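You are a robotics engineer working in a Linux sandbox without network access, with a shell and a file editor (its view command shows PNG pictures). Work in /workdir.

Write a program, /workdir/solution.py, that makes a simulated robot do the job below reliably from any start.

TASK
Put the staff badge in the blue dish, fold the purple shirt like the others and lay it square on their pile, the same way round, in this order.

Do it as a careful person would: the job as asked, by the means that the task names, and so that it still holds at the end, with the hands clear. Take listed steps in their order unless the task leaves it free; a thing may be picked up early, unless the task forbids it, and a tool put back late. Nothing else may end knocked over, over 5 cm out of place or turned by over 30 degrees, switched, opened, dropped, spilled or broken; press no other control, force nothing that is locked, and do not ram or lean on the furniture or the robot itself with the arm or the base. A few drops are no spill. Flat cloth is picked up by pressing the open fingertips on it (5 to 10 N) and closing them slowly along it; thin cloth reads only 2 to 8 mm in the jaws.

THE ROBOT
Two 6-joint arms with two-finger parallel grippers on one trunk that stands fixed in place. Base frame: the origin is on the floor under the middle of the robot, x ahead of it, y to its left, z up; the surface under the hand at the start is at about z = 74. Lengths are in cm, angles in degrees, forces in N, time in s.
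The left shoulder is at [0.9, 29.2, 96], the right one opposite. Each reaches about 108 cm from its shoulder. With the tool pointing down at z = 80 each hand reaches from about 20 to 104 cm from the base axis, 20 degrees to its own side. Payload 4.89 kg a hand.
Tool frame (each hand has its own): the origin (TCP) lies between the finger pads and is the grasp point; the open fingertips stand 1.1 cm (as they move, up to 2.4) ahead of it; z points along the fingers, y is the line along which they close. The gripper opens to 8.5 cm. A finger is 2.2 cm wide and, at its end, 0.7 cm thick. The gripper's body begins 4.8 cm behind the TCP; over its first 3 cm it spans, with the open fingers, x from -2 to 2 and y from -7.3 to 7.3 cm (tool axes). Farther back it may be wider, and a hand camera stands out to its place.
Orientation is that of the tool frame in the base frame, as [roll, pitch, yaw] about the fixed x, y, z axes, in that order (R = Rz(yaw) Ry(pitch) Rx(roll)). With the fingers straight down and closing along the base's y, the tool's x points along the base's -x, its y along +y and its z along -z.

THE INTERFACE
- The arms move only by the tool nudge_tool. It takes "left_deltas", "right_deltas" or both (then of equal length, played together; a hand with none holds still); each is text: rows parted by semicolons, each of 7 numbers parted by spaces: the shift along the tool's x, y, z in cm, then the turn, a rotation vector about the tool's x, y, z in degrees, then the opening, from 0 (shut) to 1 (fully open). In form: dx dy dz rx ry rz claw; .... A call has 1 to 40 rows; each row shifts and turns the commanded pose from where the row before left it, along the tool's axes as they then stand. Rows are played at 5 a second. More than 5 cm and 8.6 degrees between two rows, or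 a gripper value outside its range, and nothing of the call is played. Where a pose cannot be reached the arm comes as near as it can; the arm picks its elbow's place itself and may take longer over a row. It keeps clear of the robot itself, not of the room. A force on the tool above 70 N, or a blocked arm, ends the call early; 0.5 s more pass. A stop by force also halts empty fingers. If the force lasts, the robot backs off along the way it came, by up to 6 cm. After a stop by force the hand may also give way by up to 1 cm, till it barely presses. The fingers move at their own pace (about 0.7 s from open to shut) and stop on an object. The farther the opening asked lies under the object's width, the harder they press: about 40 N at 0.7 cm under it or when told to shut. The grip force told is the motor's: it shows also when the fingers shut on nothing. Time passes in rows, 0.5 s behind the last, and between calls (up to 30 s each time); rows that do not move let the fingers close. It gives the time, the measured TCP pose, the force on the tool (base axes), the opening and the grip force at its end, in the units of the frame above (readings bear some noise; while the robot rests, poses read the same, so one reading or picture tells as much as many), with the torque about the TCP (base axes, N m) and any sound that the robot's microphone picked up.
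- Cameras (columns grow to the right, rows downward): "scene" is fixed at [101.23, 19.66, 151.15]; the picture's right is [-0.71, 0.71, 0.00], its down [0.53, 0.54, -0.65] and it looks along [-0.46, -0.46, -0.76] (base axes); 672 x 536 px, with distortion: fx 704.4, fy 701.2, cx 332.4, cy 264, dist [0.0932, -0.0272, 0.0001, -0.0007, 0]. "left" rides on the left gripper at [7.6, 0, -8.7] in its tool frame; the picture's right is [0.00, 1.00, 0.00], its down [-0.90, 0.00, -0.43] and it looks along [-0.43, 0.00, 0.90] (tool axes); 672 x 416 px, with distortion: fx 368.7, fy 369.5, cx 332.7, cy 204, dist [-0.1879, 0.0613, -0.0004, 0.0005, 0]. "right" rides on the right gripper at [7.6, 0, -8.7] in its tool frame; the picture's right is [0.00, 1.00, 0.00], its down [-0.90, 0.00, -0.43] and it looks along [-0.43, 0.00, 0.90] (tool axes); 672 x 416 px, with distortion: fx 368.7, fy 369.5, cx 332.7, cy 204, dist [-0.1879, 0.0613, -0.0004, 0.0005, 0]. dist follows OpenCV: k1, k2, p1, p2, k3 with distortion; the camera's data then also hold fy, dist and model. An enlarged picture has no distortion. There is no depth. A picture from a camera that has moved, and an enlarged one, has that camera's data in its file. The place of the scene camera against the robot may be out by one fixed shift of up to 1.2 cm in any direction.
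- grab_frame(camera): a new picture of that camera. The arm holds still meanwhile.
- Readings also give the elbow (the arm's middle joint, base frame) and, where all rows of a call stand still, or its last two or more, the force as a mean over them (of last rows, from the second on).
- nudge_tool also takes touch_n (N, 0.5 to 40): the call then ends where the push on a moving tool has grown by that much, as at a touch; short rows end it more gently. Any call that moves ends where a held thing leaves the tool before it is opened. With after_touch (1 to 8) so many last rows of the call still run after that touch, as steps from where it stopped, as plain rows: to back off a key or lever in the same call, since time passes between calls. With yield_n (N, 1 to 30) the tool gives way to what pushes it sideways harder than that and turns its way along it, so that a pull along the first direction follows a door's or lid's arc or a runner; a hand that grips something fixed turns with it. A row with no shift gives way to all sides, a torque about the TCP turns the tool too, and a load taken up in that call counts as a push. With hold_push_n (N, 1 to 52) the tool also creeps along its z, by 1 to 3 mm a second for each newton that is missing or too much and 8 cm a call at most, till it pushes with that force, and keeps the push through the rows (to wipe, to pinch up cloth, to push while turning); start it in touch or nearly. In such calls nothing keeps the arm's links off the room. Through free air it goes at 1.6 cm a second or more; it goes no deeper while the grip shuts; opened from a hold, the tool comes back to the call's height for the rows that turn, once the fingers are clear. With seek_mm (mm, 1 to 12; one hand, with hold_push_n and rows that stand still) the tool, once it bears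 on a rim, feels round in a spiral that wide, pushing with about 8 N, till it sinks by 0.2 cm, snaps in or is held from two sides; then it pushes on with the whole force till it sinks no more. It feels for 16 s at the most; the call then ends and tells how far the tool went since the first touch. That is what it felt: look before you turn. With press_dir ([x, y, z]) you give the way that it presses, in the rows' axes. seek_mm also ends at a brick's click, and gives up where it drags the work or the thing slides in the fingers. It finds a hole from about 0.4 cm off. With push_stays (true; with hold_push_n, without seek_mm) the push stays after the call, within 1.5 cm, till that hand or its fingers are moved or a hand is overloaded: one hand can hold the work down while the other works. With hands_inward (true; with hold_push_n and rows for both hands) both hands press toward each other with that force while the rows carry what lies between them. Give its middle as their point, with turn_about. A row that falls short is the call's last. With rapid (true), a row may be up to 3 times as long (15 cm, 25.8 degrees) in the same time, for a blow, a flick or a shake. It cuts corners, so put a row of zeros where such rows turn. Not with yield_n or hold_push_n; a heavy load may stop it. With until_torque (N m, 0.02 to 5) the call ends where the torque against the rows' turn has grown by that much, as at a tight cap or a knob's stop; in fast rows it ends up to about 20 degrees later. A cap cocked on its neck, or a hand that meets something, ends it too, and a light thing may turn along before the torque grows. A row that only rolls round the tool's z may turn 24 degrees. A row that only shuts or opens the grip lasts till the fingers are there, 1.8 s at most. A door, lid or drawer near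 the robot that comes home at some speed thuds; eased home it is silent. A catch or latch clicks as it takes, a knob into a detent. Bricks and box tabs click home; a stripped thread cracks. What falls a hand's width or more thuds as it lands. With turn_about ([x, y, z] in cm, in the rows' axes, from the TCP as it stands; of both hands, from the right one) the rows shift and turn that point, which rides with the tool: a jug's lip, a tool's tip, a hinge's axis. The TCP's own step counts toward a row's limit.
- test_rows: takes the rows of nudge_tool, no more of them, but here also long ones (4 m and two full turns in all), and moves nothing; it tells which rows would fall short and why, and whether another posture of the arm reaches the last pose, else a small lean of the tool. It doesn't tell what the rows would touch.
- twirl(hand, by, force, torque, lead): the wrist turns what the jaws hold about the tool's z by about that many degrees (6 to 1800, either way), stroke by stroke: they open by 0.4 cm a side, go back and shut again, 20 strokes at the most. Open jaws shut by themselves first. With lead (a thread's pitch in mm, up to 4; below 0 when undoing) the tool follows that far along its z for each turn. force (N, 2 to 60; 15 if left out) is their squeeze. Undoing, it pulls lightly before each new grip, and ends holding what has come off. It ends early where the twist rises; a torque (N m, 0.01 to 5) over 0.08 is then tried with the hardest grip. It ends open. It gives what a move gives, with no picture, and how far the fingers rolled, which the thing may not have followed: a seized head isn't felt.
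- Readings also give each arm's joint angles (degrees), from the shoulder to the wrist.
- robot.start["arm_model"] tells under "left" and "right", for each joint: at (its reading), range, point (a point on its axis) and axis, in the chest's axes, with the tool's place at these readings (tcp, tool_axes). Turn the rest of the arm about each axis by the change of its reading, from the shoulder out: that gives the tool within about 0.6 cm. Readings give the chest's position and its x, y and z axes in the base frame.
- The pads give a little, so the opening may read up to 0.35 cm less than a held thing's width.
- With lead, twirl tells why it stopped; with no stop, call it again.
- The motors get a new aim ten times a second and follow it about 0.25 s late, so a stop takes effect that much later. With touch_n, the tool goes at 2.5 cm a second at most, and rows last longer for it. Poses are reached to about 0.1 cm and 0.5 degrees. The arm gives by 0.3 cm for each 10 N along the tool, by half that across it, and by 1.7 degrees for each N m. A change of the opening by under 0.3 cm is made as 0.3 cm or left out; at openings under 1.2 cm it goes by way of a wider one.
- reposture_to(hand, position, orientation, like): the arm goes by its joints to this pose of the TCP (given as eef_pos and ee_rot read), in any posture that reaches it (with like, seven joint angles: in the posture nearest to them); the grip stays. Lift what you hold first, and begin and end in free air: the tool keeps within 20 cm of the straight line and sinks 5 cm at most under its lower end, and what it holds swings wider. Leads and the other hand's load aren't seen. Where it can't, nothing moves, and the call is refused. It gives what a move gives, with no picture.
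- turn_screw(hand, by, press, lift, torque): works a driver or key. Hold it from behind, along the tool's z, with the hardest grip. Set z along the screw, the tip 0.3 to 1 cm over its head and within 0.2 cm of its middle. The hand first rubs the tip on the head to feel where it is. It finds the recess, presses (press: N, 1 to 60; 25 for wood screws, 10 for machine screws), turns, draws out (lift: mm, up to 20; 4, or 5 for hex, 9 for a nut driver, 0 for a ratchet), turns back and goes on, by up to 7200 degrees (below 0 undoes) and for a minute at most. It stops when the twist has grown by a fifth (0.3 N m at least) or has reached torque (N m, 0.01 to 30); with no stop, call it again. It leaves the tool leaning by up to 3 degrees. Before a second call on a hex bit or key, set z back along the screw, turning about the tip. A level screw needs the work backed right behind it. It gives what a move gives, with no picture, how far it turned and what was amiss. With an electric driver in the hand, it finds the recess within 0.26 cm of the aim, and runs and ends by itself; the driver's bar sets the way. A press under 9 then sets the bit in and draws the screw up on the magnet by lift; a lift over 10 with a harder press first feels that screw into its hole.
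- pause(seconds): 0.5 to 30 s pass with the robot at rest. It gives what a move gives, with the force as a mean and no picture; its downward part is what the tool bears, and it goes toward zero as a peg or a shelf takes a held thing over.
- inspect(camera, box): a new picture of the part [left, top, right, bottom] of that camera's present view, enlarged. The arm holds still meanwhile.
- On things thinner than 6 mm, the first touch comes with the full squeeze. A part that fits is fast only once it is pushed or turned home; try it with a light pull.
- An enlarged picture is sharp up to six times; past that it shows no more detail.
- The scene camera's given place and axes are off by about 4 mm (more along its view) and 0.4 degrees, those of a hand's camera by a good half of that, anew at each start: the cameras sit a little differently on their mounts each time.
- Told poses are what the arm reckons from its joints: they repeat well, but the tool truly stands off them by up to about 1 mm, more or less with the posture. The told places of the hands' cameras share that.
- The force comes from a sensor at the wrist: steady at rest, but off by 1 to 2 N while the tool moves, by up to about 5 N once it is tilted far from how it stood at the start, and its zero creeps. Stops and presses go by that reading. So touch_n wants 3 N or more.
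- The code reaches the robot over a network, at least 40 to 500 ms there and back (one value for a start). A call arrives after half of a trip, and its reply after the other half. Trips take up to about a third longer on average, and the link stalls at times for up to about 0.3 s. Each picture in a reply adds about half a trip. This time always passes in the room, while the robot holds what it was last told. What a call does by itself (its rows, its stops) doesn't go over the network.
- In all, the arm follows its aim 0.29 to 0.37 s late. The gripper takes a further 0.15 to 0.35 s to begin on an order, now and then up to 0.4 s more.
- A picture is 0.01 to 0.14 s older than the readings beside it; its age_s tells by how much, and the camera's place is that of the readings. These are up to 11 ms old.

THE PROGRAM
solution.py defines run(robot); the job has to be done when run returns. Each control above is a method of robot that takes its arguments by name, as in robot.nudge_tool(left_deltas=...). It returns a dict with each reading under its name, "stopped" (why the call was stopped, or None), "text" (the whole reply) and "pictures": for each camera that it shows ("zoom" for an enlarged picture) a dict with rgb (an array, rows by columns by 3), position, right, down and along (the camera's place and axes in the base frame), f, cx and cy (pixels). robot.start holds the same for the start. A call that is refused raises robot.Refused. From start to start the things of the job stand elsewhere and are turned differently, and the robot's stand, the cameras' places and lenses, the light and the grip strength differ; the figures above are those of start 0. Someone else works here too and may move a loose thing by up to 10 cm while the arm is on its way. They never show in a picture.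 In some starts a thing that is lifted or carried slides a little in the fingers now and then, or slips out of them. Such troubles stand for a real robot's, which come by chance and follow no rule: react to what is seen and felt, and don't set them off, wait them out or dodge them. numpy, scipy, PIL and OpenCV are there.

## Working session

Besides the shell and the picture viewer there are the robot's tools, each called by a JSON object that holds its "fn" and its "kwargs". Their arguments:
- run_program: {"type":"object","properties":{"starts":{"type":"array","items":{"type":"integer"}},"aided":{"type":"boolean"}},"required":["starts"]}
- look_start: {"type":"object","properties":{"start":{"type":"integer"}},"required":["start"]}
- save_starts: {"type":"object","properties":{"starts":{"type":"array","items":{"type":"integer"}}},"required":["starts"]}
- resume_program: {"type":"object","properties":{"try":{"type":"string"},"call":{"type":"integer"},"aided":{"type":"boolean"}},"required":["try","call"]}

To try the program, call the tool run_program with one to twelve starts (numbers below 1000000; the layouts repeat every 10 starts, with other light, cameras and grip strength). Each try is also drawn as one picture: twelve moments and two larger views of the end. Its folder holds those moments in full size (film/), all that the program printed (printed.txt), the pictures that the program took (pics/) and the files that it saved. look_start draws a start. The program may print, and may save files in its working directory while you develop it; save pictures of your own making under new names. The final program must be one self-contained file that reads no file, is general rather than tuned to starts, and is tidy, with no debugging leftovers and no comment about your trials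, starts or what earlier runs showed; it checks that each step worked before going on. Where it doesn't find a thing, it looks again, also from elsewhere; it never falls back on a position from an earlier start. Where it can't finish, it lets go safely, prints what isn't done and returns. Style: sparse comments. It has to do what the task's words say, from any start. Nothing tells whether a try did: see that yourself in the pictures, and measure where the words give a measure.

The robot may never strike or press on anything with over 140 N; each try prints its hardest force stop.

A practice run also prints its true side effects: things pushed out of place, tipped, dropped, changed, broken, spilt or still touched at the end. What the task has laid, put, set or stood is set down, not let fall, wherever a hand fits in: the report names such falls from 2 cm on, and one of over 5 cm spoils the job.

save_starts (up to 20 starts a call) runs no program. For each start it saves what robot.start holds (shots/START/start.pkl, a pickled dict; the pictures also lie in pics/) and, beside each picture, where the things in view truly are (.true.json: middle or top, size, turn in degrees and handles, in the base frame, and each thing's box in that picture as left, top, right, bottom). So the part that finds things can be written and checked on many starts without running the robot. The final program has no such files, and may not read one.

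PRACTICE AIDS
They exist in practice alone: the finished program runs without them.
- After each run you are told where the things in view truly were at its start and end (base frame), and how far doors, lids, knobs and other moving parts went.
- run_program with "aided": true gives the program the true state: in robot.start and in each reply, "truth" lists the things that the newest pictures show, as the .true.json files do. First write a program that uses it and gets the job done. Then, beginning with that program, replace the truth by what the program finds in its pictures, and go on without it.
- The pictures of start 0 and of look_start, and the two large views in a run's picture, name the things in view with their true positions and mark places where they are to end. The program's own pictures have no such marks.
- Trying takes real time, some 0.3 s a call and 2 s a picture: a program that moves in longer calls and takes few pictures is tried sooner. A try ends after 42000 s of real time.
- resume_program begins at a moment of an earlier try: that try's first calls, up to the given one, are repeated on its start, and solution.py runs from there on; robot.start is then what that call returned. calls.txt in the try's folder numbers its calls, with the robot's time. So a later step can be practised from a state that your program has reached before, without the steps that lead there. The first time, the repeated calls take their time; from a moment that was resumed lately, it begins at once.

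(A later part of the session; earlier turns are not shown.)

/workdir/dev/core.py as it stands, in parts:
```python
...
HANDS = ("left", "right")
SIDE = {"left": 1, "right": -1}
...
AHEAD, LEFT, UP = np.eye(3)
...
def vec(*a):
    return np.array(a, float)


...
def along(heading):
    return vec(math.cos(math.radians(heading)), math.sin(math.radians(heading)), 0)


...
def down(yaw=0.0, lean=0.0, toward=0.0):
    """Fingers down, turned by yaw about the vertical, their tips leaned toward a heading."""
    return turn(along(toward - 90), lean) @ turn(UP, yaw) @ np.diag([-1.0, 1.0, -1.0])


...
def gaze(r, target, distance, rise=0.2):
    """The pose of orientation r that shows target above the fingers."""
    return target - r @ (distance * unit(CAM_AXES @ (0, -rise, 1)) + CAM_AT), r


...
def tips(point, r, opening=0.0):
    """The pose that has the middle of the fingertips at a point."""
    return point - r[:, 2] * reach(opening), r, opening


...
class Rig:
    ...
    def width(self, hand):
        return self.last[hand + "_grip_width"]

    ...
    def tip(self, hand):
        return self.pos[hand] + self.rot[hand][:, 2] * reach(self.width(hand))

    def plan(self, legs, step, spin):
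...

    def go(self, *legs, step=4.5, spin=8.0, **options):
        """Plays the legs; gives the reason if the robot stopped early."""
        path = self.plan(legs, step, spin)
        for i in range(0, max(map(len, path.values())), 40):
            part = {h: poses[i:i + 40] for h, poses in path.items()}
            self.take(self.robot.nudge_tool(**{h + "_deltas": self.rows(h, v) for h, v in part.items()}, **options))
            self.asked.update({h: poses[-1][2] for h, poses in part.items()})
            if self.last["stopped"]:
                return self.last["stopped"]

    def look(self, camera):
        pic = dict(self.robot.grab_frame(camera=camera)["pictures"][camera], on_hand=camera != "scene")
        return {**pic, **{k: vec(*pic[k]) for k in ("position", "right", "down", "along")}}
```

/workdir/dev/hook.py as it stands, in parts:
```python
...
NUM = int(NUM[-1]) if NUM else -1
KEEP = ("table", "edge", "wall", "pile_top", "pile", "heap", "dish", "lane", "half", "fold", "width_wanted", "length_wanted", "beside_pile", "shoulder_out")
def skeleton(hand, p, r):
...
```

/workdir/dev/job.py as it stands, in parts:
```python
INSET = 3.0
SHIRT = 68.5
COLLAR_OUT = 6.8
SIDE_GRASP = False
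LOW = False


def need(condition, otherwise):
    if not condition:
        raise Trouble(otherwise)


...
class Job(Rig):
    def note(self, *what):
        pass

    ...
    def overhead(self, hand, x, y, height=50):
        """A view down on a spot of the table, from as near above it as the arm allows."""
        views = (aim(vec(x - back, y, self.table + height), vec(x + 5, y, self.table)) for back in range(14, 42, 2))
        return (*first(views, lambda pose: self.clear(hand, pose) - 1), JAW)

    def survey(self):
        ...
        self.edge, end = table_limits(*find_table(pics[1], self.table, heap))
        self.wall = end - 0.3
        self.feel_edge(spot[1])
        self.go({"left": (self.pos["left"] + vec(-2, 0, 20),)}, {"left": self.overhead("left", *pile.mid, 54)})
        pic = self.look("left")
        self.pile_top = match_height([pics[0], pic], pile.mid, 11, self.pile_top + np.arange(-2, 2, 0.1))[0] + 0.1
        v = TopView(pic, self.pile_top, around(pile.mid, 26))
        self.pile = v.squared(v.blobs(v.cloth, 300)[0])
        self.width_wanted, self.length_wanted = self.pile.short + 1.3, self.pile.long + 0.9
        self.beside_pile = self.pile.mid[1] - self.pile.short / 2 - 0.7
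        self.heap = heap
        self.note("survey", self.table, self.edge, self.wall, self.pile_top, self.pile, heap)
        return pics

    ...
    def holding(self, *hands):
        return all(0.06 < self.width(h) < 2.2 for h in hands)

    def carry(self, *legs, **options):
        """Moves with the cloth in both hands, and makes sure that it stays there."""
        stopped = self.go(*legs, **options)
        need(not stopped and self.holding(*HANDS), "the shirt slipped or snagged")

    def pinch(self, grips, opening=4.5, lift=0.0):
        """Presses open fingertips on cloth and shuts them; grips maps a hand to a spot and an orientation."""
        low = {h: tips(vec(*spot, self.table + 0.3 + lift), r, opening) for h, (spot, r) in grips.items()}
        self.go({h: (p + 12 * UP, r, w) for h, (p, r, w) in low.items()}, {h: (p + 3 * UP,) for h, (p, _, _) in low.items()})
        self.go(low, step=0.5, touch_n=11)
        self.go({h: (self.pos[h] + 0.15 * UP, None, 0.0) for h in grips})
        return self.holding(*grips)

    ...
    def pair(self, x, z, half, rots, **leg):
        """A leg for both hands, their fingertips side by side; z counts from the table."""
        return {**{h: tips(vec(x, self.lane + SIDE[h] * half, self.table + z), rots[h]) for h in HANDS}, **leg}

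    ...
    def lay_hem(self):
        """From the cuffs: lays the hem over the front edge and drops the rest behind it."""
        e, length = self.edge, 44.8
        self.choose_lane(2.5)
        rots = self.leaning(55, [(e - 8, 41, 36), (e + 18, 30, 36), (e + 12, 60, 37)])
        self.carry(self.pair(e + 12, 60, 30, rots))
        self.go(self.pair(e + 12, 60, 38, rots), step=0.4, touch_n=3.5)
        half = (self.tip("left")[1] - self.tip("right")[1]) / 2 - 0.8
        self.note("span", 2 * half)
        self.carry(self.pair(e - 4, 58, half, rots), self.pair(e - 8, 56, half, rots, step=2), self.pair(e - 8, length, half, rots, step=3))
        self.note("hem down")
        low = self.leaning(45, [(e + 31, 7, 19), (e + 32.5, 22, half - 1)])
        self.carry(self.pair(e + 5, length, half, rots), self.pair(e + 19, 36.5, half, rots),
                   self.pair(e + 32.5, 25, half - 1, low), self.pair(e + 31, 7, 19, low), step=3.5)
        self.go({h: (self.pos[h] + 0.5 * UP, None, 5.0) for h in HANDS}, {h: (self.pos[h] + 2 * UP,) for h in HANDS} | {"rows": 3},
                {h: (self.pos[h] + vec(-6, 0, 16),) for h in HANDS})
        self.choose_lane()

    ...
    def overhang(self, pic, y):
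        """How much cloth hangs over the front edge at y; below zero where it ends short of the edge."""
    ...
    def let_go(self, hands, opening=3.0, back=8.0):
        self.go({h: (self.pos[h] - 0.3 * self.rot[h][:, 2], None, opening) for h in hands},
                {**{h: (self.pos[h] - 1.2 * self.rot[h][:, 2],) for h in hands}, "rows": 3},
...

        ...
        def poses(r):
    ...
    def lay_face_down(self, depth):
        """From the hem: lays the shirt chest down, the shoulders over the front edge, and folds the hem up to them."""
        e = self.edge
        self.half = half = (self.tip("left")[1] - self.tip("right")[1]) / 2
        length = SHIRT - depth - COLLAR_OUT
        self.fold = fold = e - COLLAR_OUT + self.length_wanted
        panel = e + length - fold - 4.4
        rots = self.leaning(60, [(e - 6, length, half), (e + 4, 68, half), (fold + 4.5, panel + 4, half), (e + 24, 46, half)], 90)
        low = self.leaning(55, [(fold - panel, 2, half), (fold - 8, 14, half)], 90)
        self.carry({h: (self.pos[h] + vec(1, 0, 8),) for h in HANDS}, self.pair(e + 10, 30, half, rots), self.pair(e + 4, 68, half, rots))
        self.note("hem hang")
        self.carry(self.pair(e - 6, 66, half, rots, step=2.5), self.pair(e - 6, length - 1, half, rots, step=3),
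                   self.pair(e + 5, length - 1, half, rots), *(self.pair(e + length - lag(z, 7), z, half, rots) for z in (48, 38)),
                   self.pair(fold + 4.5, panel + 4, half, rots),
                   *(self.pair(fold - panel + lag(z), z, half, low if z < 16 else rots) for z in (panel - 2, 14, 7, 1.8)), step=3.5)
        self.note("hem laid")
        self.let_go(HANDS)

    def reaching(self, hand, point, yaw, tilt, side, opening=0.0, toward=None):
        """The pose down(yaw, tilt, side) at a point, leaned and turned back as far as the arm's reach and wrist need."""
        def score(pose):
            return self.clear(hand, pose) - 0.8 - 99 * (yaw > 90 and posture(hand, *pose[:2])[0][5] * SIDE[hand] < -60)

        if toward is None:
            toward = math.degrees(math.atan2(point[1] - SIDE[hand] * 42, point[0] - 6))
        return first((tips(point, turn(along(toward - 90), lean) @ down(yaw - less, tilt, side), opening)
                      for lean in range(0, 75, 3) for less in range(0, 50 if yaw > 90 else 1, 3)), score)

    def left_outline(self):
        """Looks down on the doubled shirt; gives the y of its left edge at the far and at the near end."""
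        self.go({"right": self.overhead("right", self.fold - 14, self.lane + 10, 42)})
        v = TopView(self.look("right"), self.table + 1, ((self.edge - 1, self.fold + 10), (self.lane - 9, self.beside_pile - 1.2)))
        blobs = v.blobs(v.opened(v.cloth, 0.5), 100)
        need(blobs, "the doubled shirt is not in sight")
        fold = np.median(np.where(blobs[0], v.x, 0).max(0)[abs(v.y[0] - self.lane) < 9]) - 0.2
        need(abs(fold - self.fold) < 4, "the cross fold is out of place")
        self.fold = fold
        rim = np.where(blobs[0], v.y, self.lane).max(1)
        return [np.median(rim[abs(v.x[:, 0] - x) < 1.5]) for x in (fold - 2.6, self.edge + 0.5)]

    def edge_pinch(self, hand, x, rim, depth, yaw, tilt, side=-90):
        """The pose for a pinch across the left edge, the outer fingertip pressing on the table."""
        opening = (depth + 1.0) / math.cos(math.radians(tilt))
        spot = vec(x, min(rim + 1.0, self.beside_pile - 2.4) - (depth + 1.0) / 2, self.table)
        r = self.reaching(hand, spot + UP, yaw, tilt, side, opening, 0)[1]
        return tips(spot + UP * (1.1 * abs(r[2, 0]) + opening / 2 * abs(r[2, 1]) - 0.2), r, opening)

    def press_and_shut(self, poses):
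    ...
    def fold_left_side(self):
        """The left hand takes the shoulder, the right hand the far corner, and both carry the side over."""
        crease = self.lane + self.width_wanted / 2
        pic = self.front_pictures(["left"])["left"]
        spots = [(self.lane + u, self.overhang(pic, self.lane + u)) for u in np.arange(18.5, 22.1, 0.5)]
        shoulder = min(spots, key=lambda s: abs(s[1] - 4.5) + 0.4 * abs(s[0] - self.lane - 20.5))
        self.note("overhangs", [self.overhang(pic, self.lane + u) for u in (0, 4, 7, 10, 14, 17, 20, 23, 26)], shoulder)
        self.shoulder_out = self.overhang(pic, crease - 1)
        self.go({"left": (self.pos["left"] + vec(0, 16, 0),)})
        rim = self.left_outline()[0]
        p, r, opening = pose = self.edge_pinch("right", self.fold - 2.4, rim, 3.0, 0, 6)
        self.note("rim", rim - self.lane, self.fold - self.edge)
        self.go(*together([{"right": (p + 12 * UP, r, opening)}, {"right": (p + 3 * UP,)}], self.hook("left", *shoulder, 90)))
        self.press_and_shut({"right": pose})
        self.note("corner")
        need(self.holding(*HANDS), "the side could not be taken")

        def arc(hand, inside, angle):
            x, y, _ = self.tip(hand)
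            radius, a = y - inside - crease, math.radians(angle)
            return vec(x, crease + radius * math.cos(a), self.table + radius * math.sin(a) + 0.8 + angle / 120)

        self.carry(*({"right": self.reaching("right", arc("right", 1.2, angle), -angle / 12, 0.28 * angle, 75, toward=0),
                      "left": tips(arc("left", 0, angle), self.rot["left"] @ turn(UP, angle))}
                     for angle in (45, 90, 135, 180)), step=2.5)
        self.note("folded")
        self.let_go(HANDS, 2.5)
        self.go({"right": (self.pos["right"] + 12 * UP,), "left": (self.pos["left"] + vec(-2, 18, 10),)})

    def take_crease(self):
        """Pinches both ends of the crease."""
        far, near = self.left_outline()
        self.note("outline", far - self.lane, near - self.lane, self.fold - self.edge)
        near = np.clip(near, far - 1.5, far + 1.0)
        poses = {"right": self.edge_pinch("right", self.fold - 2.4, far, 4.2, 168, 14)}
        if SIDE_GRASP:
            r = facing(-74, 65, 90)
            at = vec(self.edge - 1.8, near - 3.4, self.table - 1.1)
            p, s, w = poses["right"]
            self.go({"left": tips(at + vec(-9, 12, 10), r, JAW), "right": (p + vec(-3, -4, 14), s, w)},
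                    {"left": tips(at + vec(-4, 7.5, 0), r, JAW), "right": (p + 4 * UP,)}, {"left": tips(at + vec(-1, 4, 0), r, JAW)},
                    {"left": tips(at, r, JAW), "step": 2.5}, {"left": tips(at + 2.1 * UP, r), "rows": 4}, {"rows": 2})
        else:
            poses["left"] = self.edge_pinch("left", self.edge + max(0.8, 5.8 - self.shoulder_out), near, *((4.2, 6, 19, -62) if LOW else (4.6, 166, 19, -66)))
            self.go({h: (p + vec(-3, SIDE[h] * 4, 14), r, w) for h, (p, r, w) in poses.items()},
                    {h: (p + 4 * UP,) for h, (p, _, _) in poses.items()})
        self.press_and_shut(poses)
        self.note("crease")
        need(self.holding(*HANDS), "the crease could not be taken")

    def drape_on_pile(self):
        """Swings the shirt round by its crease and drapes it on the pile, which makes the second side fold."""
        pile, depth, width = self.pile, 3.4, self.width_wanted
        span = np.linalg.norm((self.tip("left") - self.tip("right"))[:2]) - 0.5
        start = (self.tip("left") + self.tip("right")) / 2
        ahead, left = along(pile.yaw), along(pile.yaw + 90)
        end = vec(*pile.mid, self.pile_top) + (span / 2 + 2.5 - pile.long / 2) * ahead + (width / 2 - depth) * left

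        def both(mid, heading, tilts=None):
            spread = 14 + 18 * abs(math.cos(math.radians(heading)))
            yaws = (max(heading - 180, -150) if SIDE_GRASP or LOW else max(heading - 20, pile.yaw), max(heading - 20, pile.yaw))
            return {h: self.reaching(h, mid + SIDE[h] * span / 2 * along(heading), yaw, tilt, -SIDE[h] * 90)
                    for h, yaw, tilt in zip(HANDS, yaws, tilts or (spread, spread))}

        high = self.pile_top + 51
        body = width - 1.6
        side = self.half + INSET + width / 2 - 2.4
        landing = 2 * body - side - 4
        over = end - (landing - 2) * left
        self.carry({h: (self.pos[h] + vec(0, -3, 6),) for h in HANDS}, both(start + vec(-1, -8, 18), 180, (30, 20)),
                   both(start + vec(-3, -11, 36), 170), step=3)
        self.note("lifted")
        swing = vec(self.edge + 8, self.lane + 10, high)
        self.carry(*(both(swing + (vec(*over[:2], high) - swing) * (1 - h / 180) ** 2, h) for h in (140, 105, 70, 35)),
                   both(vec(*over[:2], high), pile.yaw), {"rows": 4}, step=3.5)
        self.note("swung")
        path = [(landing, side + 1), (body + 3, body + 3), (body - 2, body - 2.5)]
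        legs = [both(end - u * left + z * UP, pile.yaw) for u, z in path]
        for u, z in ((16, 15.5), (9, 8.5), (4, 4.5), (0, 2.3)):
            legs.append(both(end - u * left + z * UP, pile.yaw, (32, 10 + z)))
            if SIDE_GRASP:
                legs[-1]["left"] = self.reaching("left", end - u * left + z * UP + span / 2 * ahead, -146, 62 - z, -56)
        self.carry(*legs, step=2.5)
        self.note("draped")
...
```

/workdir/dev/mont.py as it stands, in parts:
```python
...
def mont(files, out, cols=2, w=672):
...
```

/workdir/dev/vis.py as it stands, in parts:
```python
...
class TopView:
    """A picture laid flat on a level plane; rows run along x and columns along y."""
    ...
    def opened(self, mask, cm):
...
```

View /workdir/tmp/m.png

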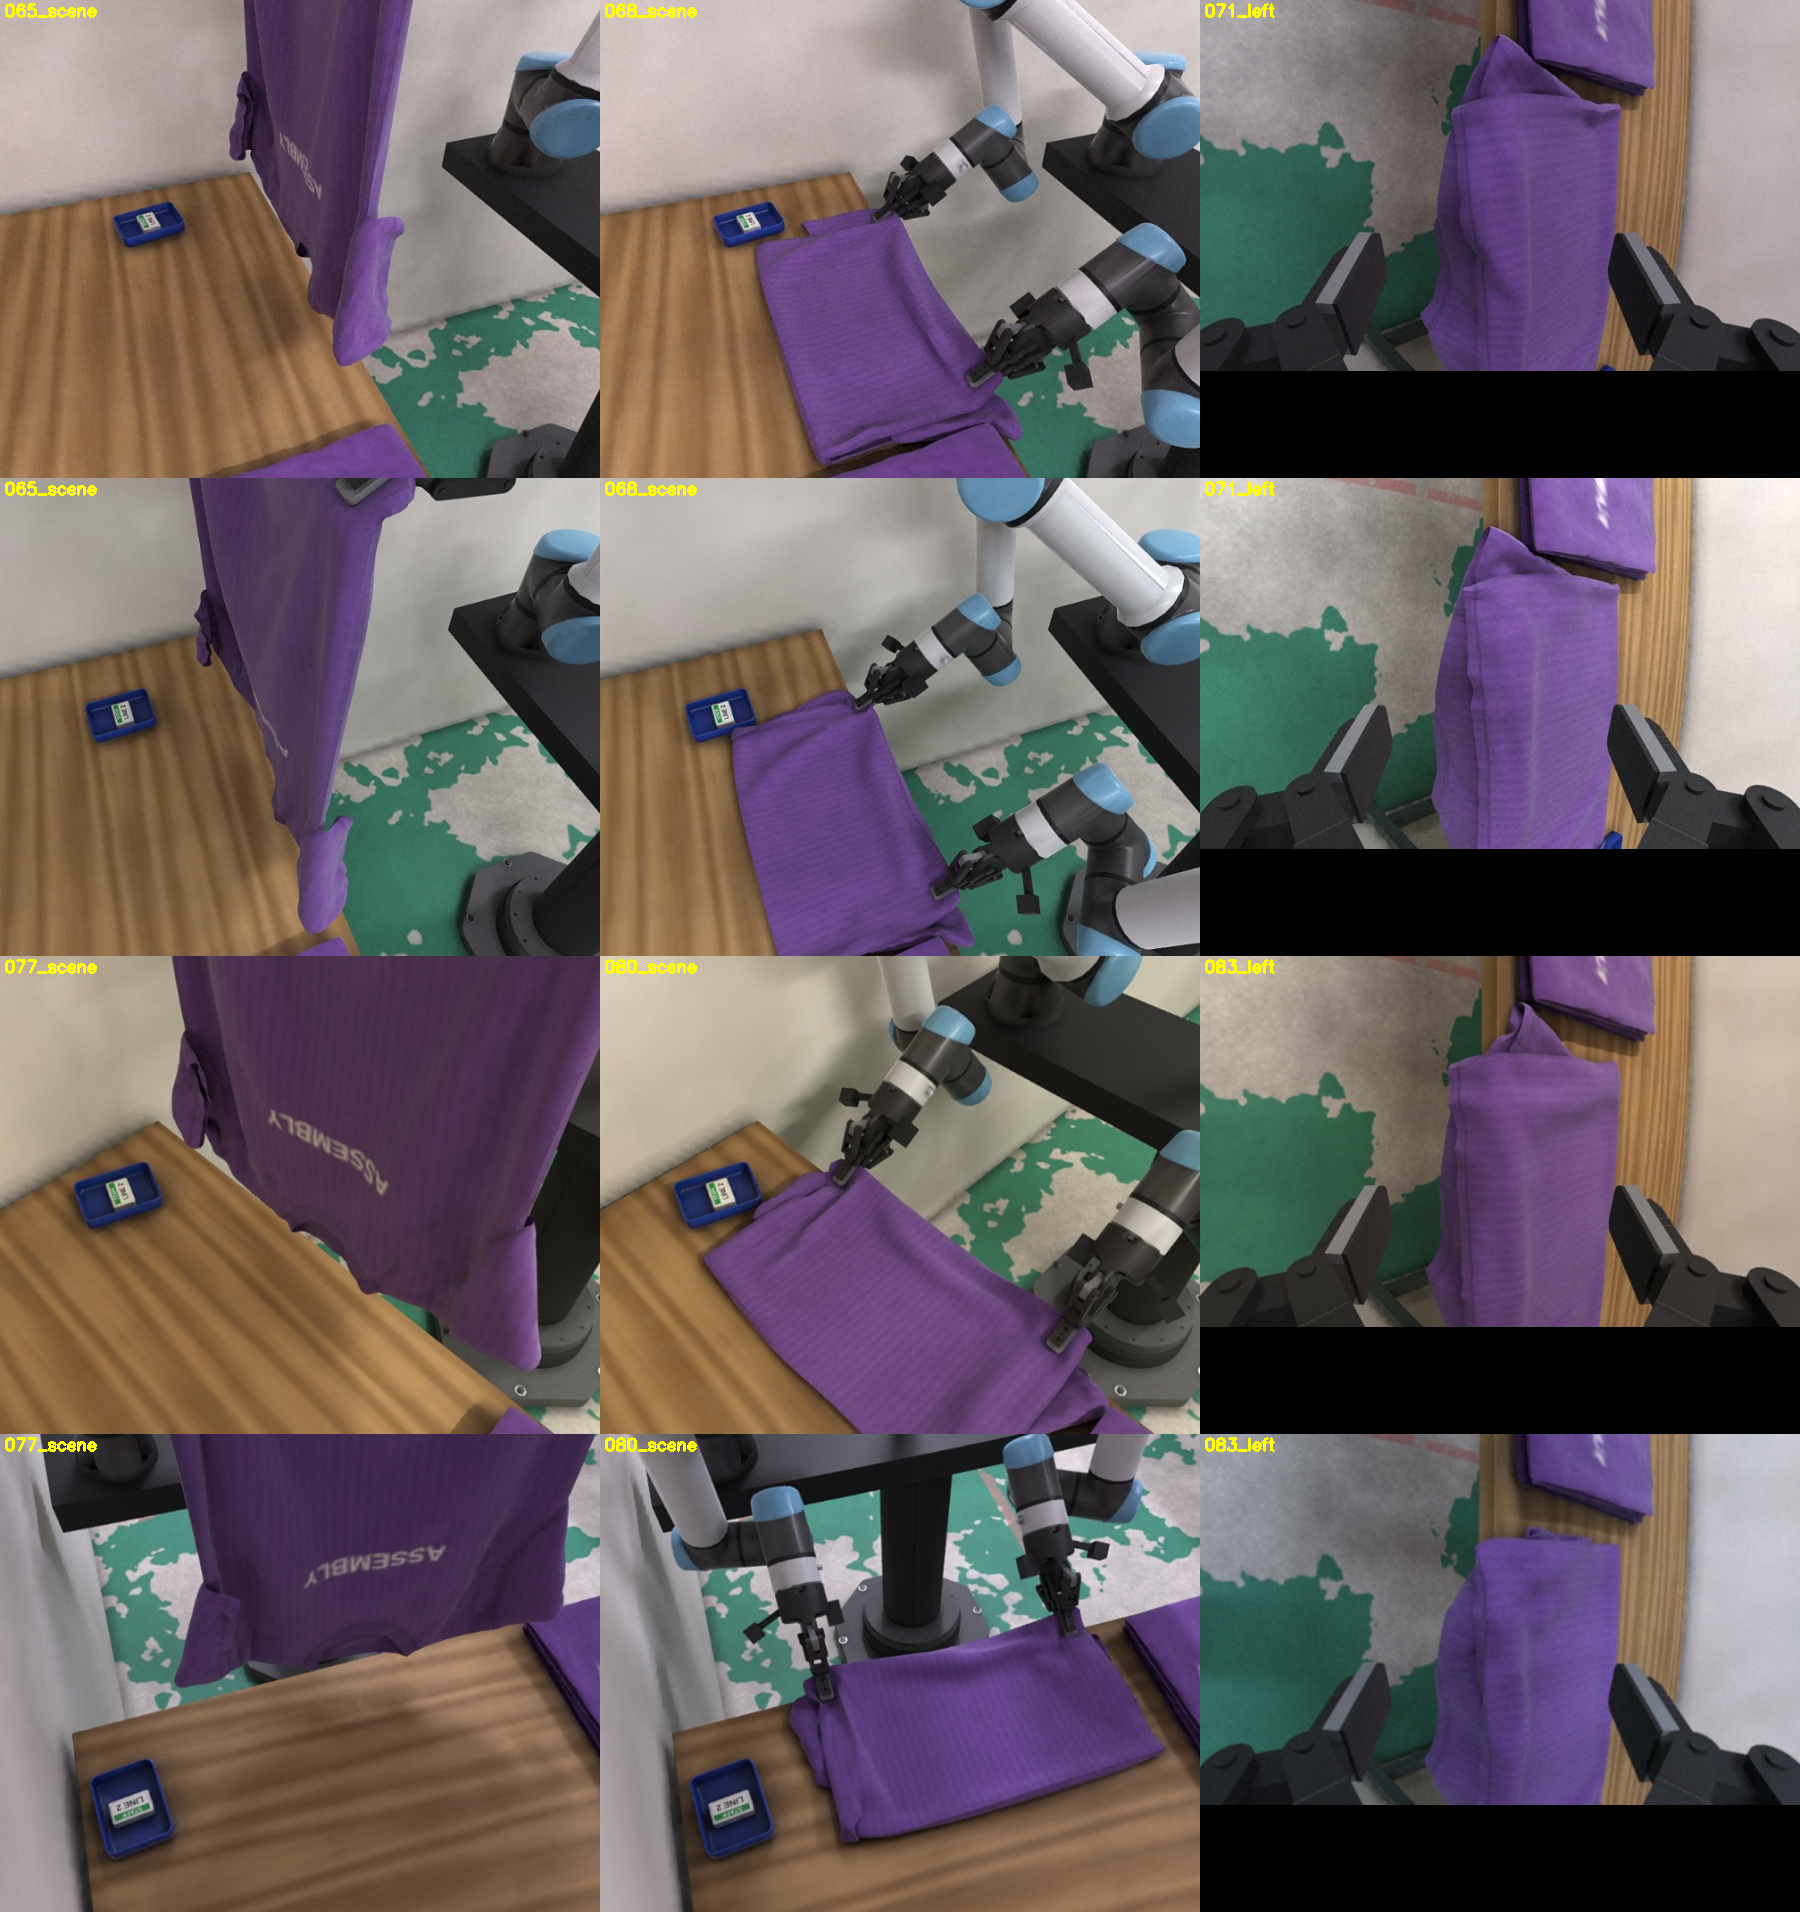

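```bash
cd /workdir/dev; ls ../runs/018_start9/pics | grep png | head -22 | tr '\n' ' '; python3 - <<'E'
import glob
from cam import *
from mont import mont
ims=[]
for n in (9,3,0,1):
    d='../runs/018_start%d'%n
    fs=sorted(glob.glob(d+'/pics/*_scene.png'))
    ims+=fs[2:4]
    f=sorted(glob.glob(d+'/film/*'))
    ims.append(f[5])
print(f)
mont(ims,'../tmp/m.png',3,600)
E
```

```text
000_left.png 000_right.png 000_scene.png 002_left.png 003_right.png 009_left.png 013_right.png 021_right.png 027_right.png 030_right.png 038_left.png 040_left.png 042_left.png 043_scene.png 045_left.png 052_scene.png 059_left.png 060_right.png 061_scene.png 065_scene.png 068_scene.png 071_left.png ['../runs/018_start1/film/00_0s.png', '../runs/018_start1/film/01_18s.png', '../runs/018_start1/film/02_35s.png', '../runs/018_start1/film/03_57s.png', '../runs/018_start1/film/04_72s.png', '../runs/018_start1/film/05_86s.png', '../runs/018_start1/film/06_99s.png', '../runs/018_start1/film/07_113s.png', '../runs/018_start1/film/08_131s.png', '../runs/018_start1/film/09_165s.png', '../runs/018_start1/film/10_182s.png', '../runs/018_start1/film/11_202s.png']
```

View /workdir/tmp/m.png

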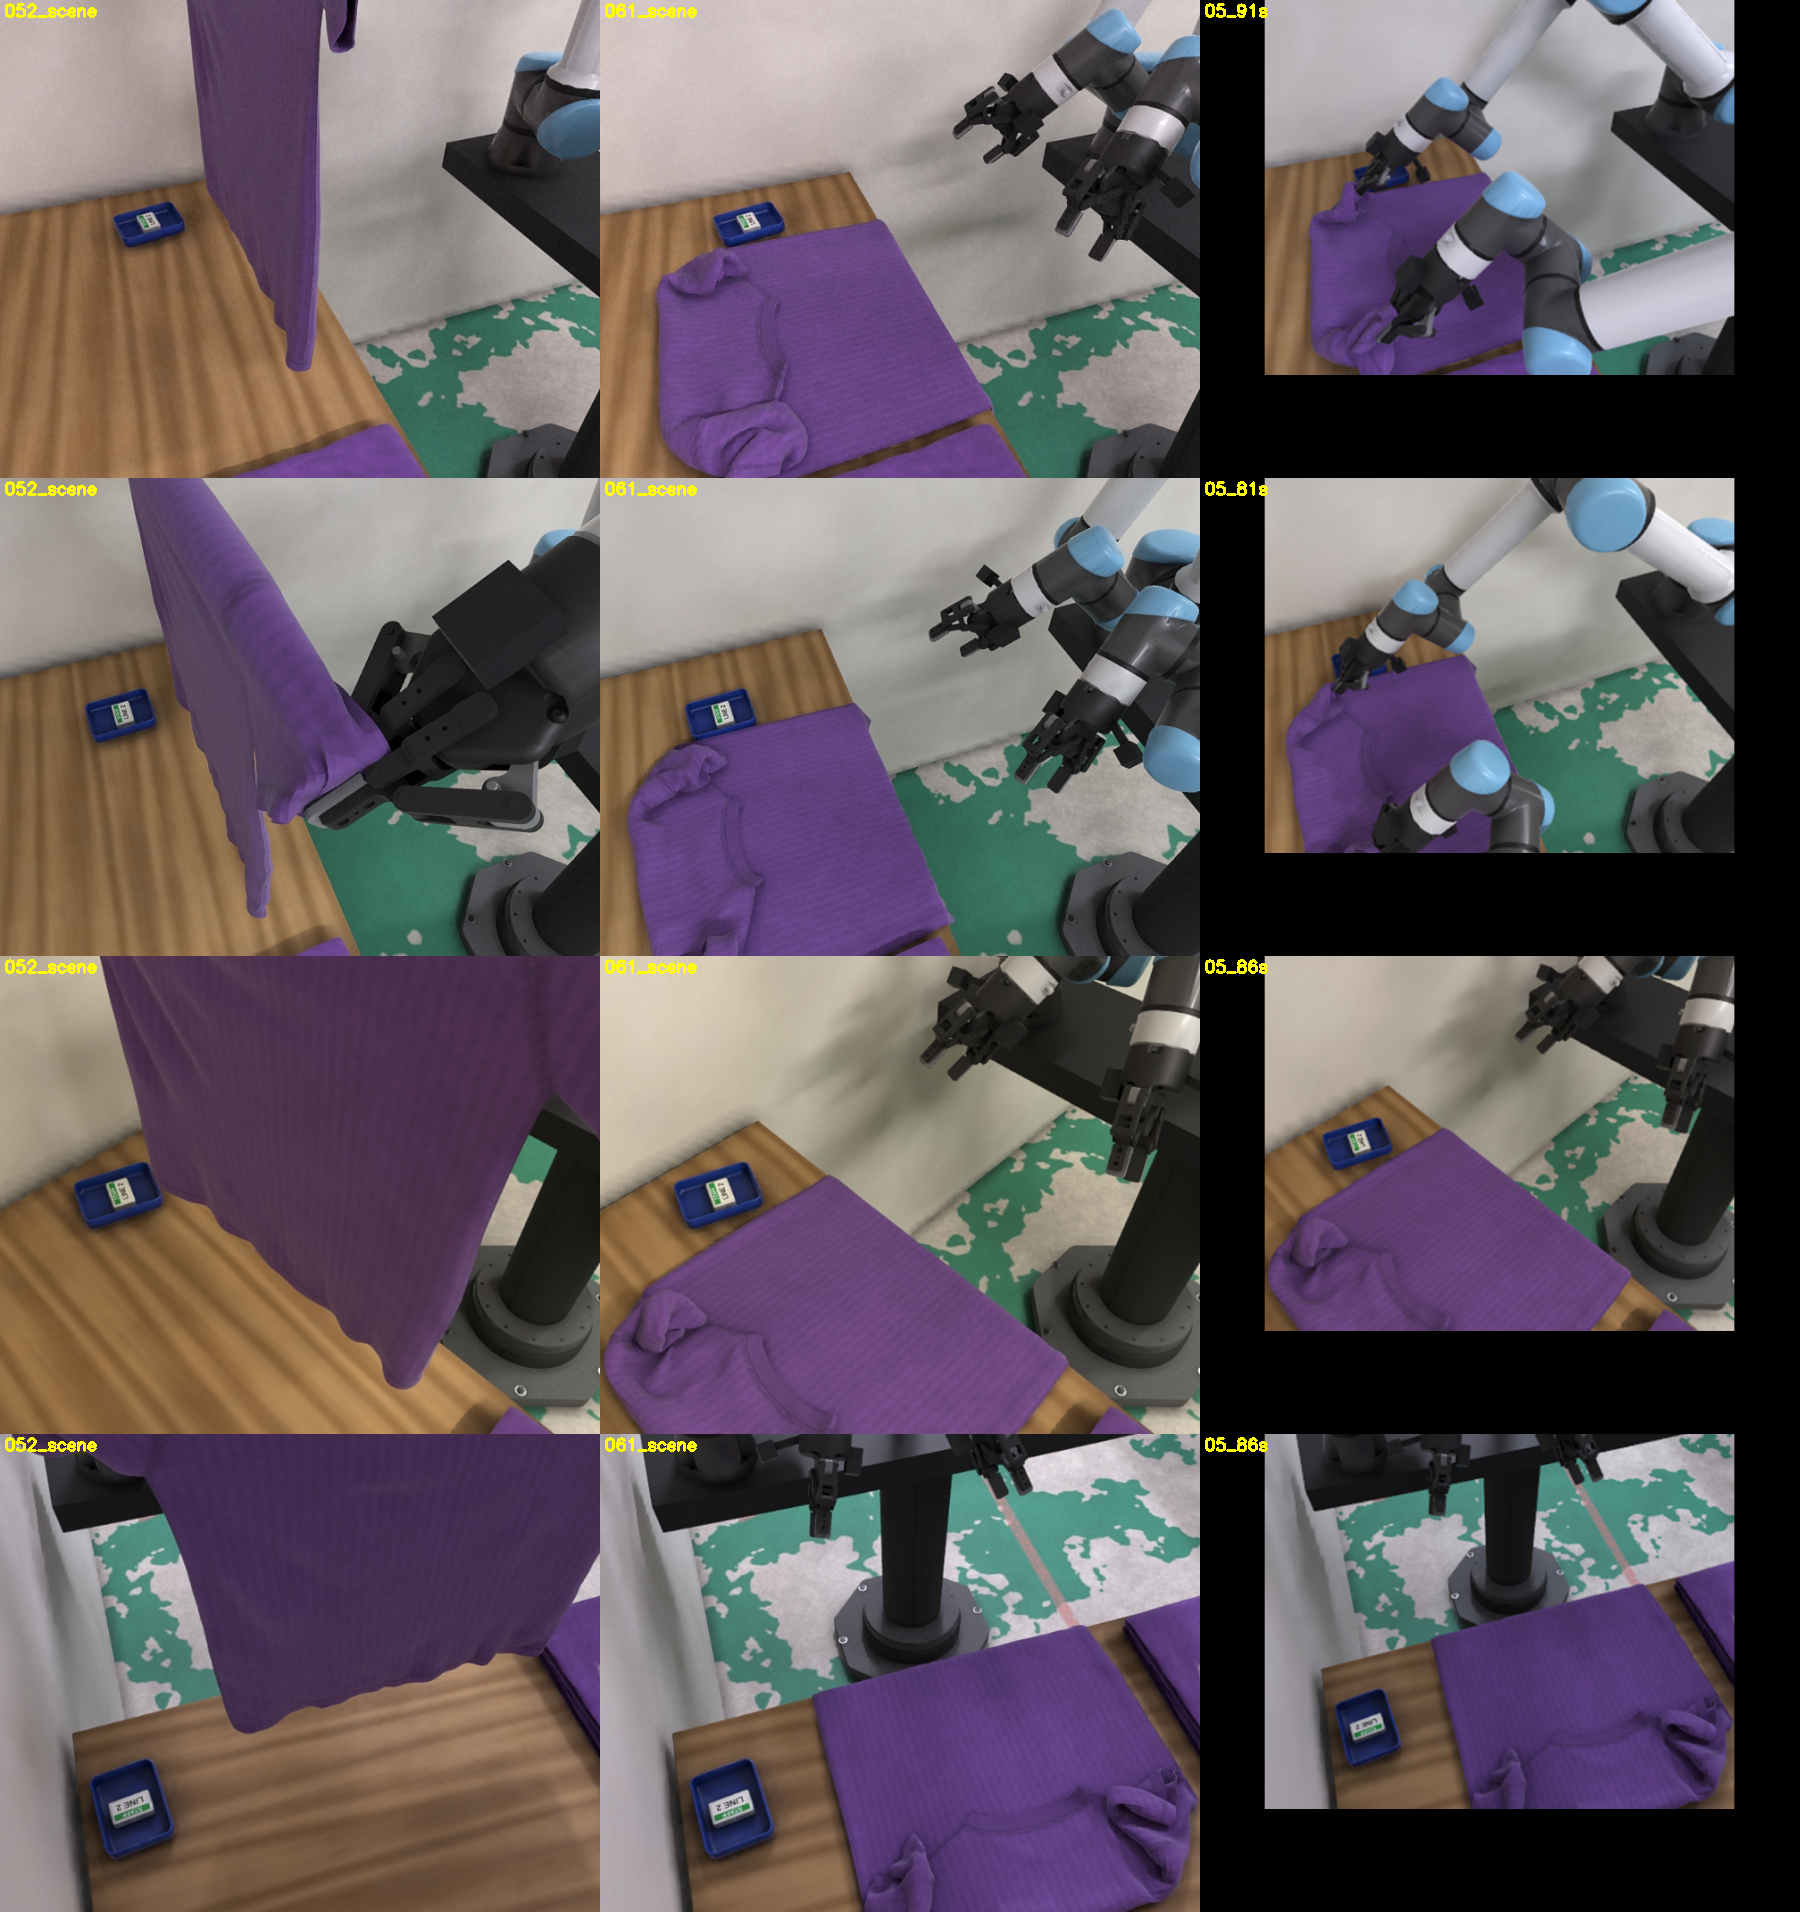

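```bash
cd /workdir/dev; cp job.py job_v019.py; cp core.py core_v019.py; cat chk5.py fake.py; python3 - <<'E'
import re
s=open('core.py').read()
s=s.replace('''    def go(self, *legs, step=4.5, spin=8.0, **options):
        """Plays the legs; gives the reason if the robot stopped early."""
        path = self.plan(legs, step, spin)
        for i in range(0, max(map(len, path.values())), 40):
            part = {h: poses[i:i + 40] for h, poses in path.items()}
''','''    def go(self, *legs, step=4.5, spin=8.0, most=22, **options):
        """Plays the legs, in calls of at most so many rows; gives the reason if the robot stopped early."""
        path = self.plan(legs, step, spin)
        count = max(map(len, path.values()))
        size = math.ceil(count / math.ceil(count / (40 if options else most)))
        for i in range(0, count, size):
            part = {h: poses[i:i + size] for h, poses in path.items()}
''')
open('core.py','w').write(s)

s=open('job.py').read()
s=s.replace('''SHIRT = 68.5
COLLAR_OUT = 6.8
SIDE_GRASP = False
LOW = False
''','''SHIRT = 71.3
COLLAR_OUT = 10.6
DEEP = 0
DROP_HALF = 19
SPAN = 25.8
LEAN = 0
''')
s=s.replace("self.pile.long + 0.9","self.pile.long + 1.3")
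s=s.replace("(e + 31, 7, 19), (e + 32.5","(e + 31, 7, DROP_HALF), (e + 32.5").replace("self.pair(e + 31, 7, 19, low)","self.pair(e + 31, 7, DROP_HALF, low)")
s=s.replace('''        self.carry(self.pair(e - 6, 66, half, rots, step=2.5), self.pair(e - 6, length - 1, half, rots, step=3),
                   self.pair(e + 5, length - 1, half, rots), *(self.pair''','''        brush = [self.pair(e - 7, length - 1 - DEEP, half, rots), self.pair(e + 10, length - 1 - DEEP, half, rots),
                 self.pair(e + 10, length - 1.6, half, rots)] if DEEP else [self.pair(e - 6, length - 1, half, rots, step=3), self.pair(e + 5, length - 1, half, rots)]
        self.carry(self.pair(e - 6, 66, half, rots, step=2.5), *brush, step=3.5)
        self.note("edge contact")
        self.carry(*(self.pair''')
a=s.index("    def left_outline(self):"); b=s.index("    def edge_pinch(")
s=s[:a]+'''    def outline(self, pic, far):
        """A picture of the doubled shirt's left part, its mask, and the y of its left edge for each x."""
        v = TopView(pic, self.table + 1, ((self.edge - 1, far), (self.lane - 9, self.beside_pile - 1.2)))
        blobs = v.blobs(v.opened(v.cloth, 0.5), 100)
        need(blobs, "the doubled shirt is not in sight")
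        return v, blobs[0], np.where(blobs[0], v.y, self.lane).max(1)

    def look_at_fold(self):
        """Measures the cross fold; gives the y of its left end, and the point that sticks out farthest to the left."""
        self.go({"right": self.overhead("right", self.fold - 14, self.lane + 10, 42)})
        v, mask, rim = self.outline(self.look("right"), self.fold + 10)
        fold = np.median(np.where(mask, v.x, 0).max(0)[abs(v.y[0] - self.lane) < 9]) - 0.2
        need(abs(fold - self.fold) < 4, "the cross fold is out of place")
        self.fold, x = fold, v.x[:, 0]
        i = np.argmax(rim * (x > self.edge) - 999 * (x <= self.edge))
        return np.median(rim[abs(x - fold + 2.6) < 1.5]), vec(x[i], rim[i])

'''+s[b:]
s=s.replace('''        self.shoulder_out = self.overhang(pic, crease - 1)
''','').replace("rim = self.left_outline()[0]","rim = self.look_at_fold()[0]")
s=s.replace('''                     for angle in (45, 90, 135, 180)), step=2.5)''','''                     for angle in (45, 90, 135, 180)), step=2.5, most=14)''')
a=s.index("    def take_crease(self):"); b=s.index("    def drape_on_pile(")
s=s[:a]+'''    def tuck_sleeve(self):
        """Turns the sleeve inward if it lies across the crease; gives the crease's y."""
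        for tries_left in (2, 1, 0):
            far, (x, y) = self.look_at_fold()
            crease = max(far, self.lane + self.width_wanted / 2)
            self.note("outline", far - self.lane, x - self.edge, y - self.lane, self.fold - self.edge)
            if y < crease + 1.7 or not tries_left:
                return far
            spot = vec(max(x + 1, self.edge + 2.8), min(max(crease + 1.6, y - 2.2), self.beside_pile - 2.5))
            held = self.pinch({"right": (spot, down(90))}, 4.5)
            self.note("sleeve")
            if held and self.width("right") < 0.75:
                self.go(*({"right": tips(vec(spot[0] + 1, y, self.table + z), down(90))}
                          for y, z in ((crease - 3, 7), (crease - 11, 9), (crease - 18, 3.5))), step=3)
            self.let_go(["right"], 4.0)

    def take_crease(self, far):
        """Pinches the crease's far end, draws the shoulder onto the table by it, and pinches the near end."""
        p, r, w = pose = self.edge_pinch("right", self.fold - 2.4, far, 4.2, 168, 14)
        self.go({"right": (p + vec(-3, -4, 12), r, w)}, {"right": (p + 4 * UP,)})
        self.press_and_shut({"right": pose})
        need(self.holding("right"), "the crease could not be taken")
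        end = vec(self.edge + self.length_wanted - 4.1, self.tip("right")[1], self.table + 2.5)
        x = end[0] - SPAN
        r = self.edge_pinch("left", x, far, 4.4, 166, 19, -66)[1]
        self.go({"right": (self.pos["right"] + 1.5 * UP,)}, {"right": self.reaching("right", end, 168, 8, -90, toward=0), "step": 2},
                {"left": (*gaze(r, vec(x, far, self.table), 29), 6.0)}, most=14)
        v, mask, rim = self.outline(self.look("left"), x + 12)
        near = np.median(rim[abs(v.x[:, 0] - x) < 1.5])
        self.note("drawn", far - self.lane, near - self.lane, np.where(mask, v.x, 999).min(0)[abs(v.y[0] - near + 3) < 1].mean() - self.edge, x - self.edge)
        p, r, w = pose = self.edge_pinch("left", x, near, 4.4, 166, 19, -66)
        self.go({"left": (p + 4 * UP, r, w)})
        self.press_and_shut({"left": pose})
        self.note("crease")
        need(self.holding(*HANDS), "the crease could not be taken")

'''+s[b:]
s=s.replace('''            yaws = (max(heading - 180, -150) if SIDE_GRASP or LOW else max(heading - 20, pile.yaw), max(heading - 20, pile.yaw))
            return {h: self.reaching(h, mid + SIDE[h] * span / 2 * along(heading), yaw, tilt, -SIDE[h] * 90)
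                    for h, yaw, tilt in zip(HANDS, yaws, tilts or (spread, spread))}
''','''            yaw = max(heading - 20, pile.yaw)
            return {h: self.reaching(h, mid + SIDE[h] * span / 2 * along(heading), yaw, tilt, -SIDE[h] * 90,
                                     least=LEAN * (h == "left" and heading < 20))
                    for h, tilt in zip(HANDS, tilts or (spread, spread))}
''')
s=s.replace("side, opening=0.0, toward=None):","side, opening=0.0, toward=None, least=0):").replace("for lean in range(0, 75, 3) for less","for lean in range(least, 75, 3) for less")
s=s.replace('''both(start + vec(-1, -8, 18), 180, (30, 20)),
                   both(start + vec(-3, -11, 36), 170), step=3)''','''both(start + vec(-4, -8, 18), 180, (30, 20)),
                   both(start + vec(-9, -11, 36), 170), step=3.5, most=11)''')
s=s.replace('''{"rows": 4}, step=3.5)
        self.note("swung")''','''{"rows": 2}, step=4, most=12)
        self.note("swung")''')
s=s.replace('''            if SIDE_GRASP:
                legs[-1]["left"] = self.reaching("left", end - u * left + z * UP + span / 2 * ahead, -146, 62 - z, -56)
        self.carry(*legs, step=2.5)''','''        self.carry(*legs, step=2.5, most=12)''')
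open('job.py','w').write(s)

s=open('hook.py').read()
s=s.replace('''    def go(self, *legs, step=4.5, spin=8.0, **options):
        path = self.plan(legs, step, spin)
        self.calls += math.ceil(max(map(len, path.values())) / 40)
''','''    slow = 0
    def take(self, reply):
        now = time.time()
        if hasattr(self, "t_last"):
            self.calls += 1
            if now - self.t_last > 330: print("    SLOW #%d %.0f s" % (self.calls, now - self.t_last))
        self.t_last = now
        Job.take(self, reply)
    def go(self, *legs, step=4.5, spin=8.0, **options):
        path = self.plan(legs, step, spin)
''').replace(', "shoulder_out")',')')
open('hook.py','w').write(s)
E
grep -n "SIDE_GRASP\|LOW\b" job.py
```

```text
import sys, glob, numpy as np, io, contextlib
from fake import Fake
G={}; exec(open('/workdir/solution.py').read(),G); globals().update({k:v for k,v in G.items() if k!='load'})
show=[int(a) for a in sys.argv[1:] if a[0]!='-']
for num in (show or list(G['VARIANT'])):
    n=num%10; G['NUM']=num
    f=Fake(n); o=f.off
    class T(Dev):
        check=True
        def survey(s):
            s.table=74; s.edge=59.9+o[0]; s.wall=-58.5+o[1]; s.pile_top=77.2; s.pile=Box(vec(78.95,28.9)+o,35.1,27.25,1.4,.9); s.heap=vec(84.8,-19.6)+o
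            s.width_wanted, s.length_wanted = s.pile.short + 1.3, s.pile.long + 0.9
            s.beside_pile = s.pile.mid[1] - s.pile.short / 2 - 0.7
            s.go({h:s.lookout(h) for h in HANDS}); f.floor=3.4; return [1]
        def pick_shirt(s):
            f.floor=.3
            s.go({"right": (s.pos["right"] + vec(0, 6, 6),)},{"right": s.overhead("right", s.heap[0] - 3, max(s.heap[1] + 8, s.wall + 26))})
            s.go({"left": s.watch("left", 30)})
            return s.pinch({"right": (vec(77.5,-9.5)+o, down())})
        def hem_corners(s,hands):
            Dev.hem_corners(s,hands); s.k=getattr(s,'k',0)+1
            return {h:(s.lane+SIDE[h]*20,4.5 if s.k>1 else 7.5) for h in hands}
        def save(s): pass
        def left_outline(s):
            s.go({"right": s.overhead("right", s.fold - 14, s.lane + 10, 42)}); s.kk=getattr(s,'kk',0)+1
            return [s.lane+(24.5 if s.kk==1 else 14.3)]*2
        def overhang(s,*a): return 4.5
        def note(s,*a):
            Dev.note(s,*a); print('      q', *(fmt(posture(h,s.pos[h],s.rot[h])[0]) +' z'+fmt(s.rot[h][:,2]*10)+' y'+fmt(s.rot[h][:,1]*10) for h in HANDS))
    b,d=f.things['staff badge'],f.things['dish']
    B=Box(vec(*b['centre'][:2]),5.6,3.4,b['yaw'],1); D=Box(vec(*d['top'][:2]),12,9,(d['yaw']+180)%180-90,1)
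    def fb(pic,z,box,plain=False):
        if abs(z-75.3)<.01: return B._replace(mid=D.mid,yaw=D.yaw+90)
        return B if z<76 else None
    G['find_badge']=fb; G['find_dish']=lambda *a:D
    G['hanging_ends']=lambda *a:[End(vec(64,-15,100),5,-80),End(vec(74,-4,107),5,(-68,-92)[n%2])]
    G['Dev']=T
    buf=io.StringIO()
    with contextlib.redirect_stdout(buf): G['run'](f)
    L=buf.getvalue().split('\n')
    print(num,round(f.t),); print('\n'.join(l for l in L if 'WARN' in l or 'TROUBLE' in l))
    if show: print('\n'.join(l[:170] for l in L[-34:]))
"""Kinematic stand-in: checks rows, reach and time, with vision replaced by known numbers."""
import sys, pickle, json, runpy, numpy as np
from scipy.spatial.transform import Rotation
class Fake:
    class Refused(Exception): pass
    def __init__(s, n):
        s.start = pickle.load(open(f"/workdir/shots/{n}/start.pkl", "rb"))
        s.things = {}
        for c in ("scene", "left", "right"):
            for t in json.load(open(f"/workdir/shots/{n}/pics/000_{c}.true.json"))["things"]: s.things.setdefault(t["name"], t)
        s.off = np.array(s.things['purple work shirt']['centre'][:2]) - (84.8, -19.8)
        s.st = dict(s.start); s.t = 0; s.floor = 0.3
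    def nudge_tool(s, **kw):
        st = dict(s.st); n = 0; st["stopped"] = None
        for h in ("left", "right"):
            if h + "_deltas" in kw:
                p = np.array(st[h + "_eef_pos"]); r = Rotation.from_euler("xyz", st[h + "_ee_rot"], degrees=True).as_matrix()
                rows = kw[h + "_deltas"].split(";"); n = len(rows); assert n <= 40
                k = 3 if kw.get("rapid") else 1
                for row in rows:
                    v = np.array(row.split(), float)
                    assert np.linalg.norm(v[:3]) <= 5 * k and (np.linalg.norm(v[3:6]) <= 8.6 * k) and 0 <= v[6] <= 1, row
                    p = p + r @ v[:3]; r = r @ Rotation.from_rotvec(v[3:6], degrees=True).as_matrix()
                st[h + "_eef_pos"] = list(p); st[h + "_ee_rot"] = list(Rotation.from_matrix(r).as_euler("xyz", degrees=True)); st[h + "_grip_width"] = max(s.floor, v[6] * 8.5)
        s.t += n * 0.2 + 0.9; st["t"] = s.t; s.st = st
        return st
    def grab_frame(s, camera): return s.start
    def pause(s, seconds): return s.st
```

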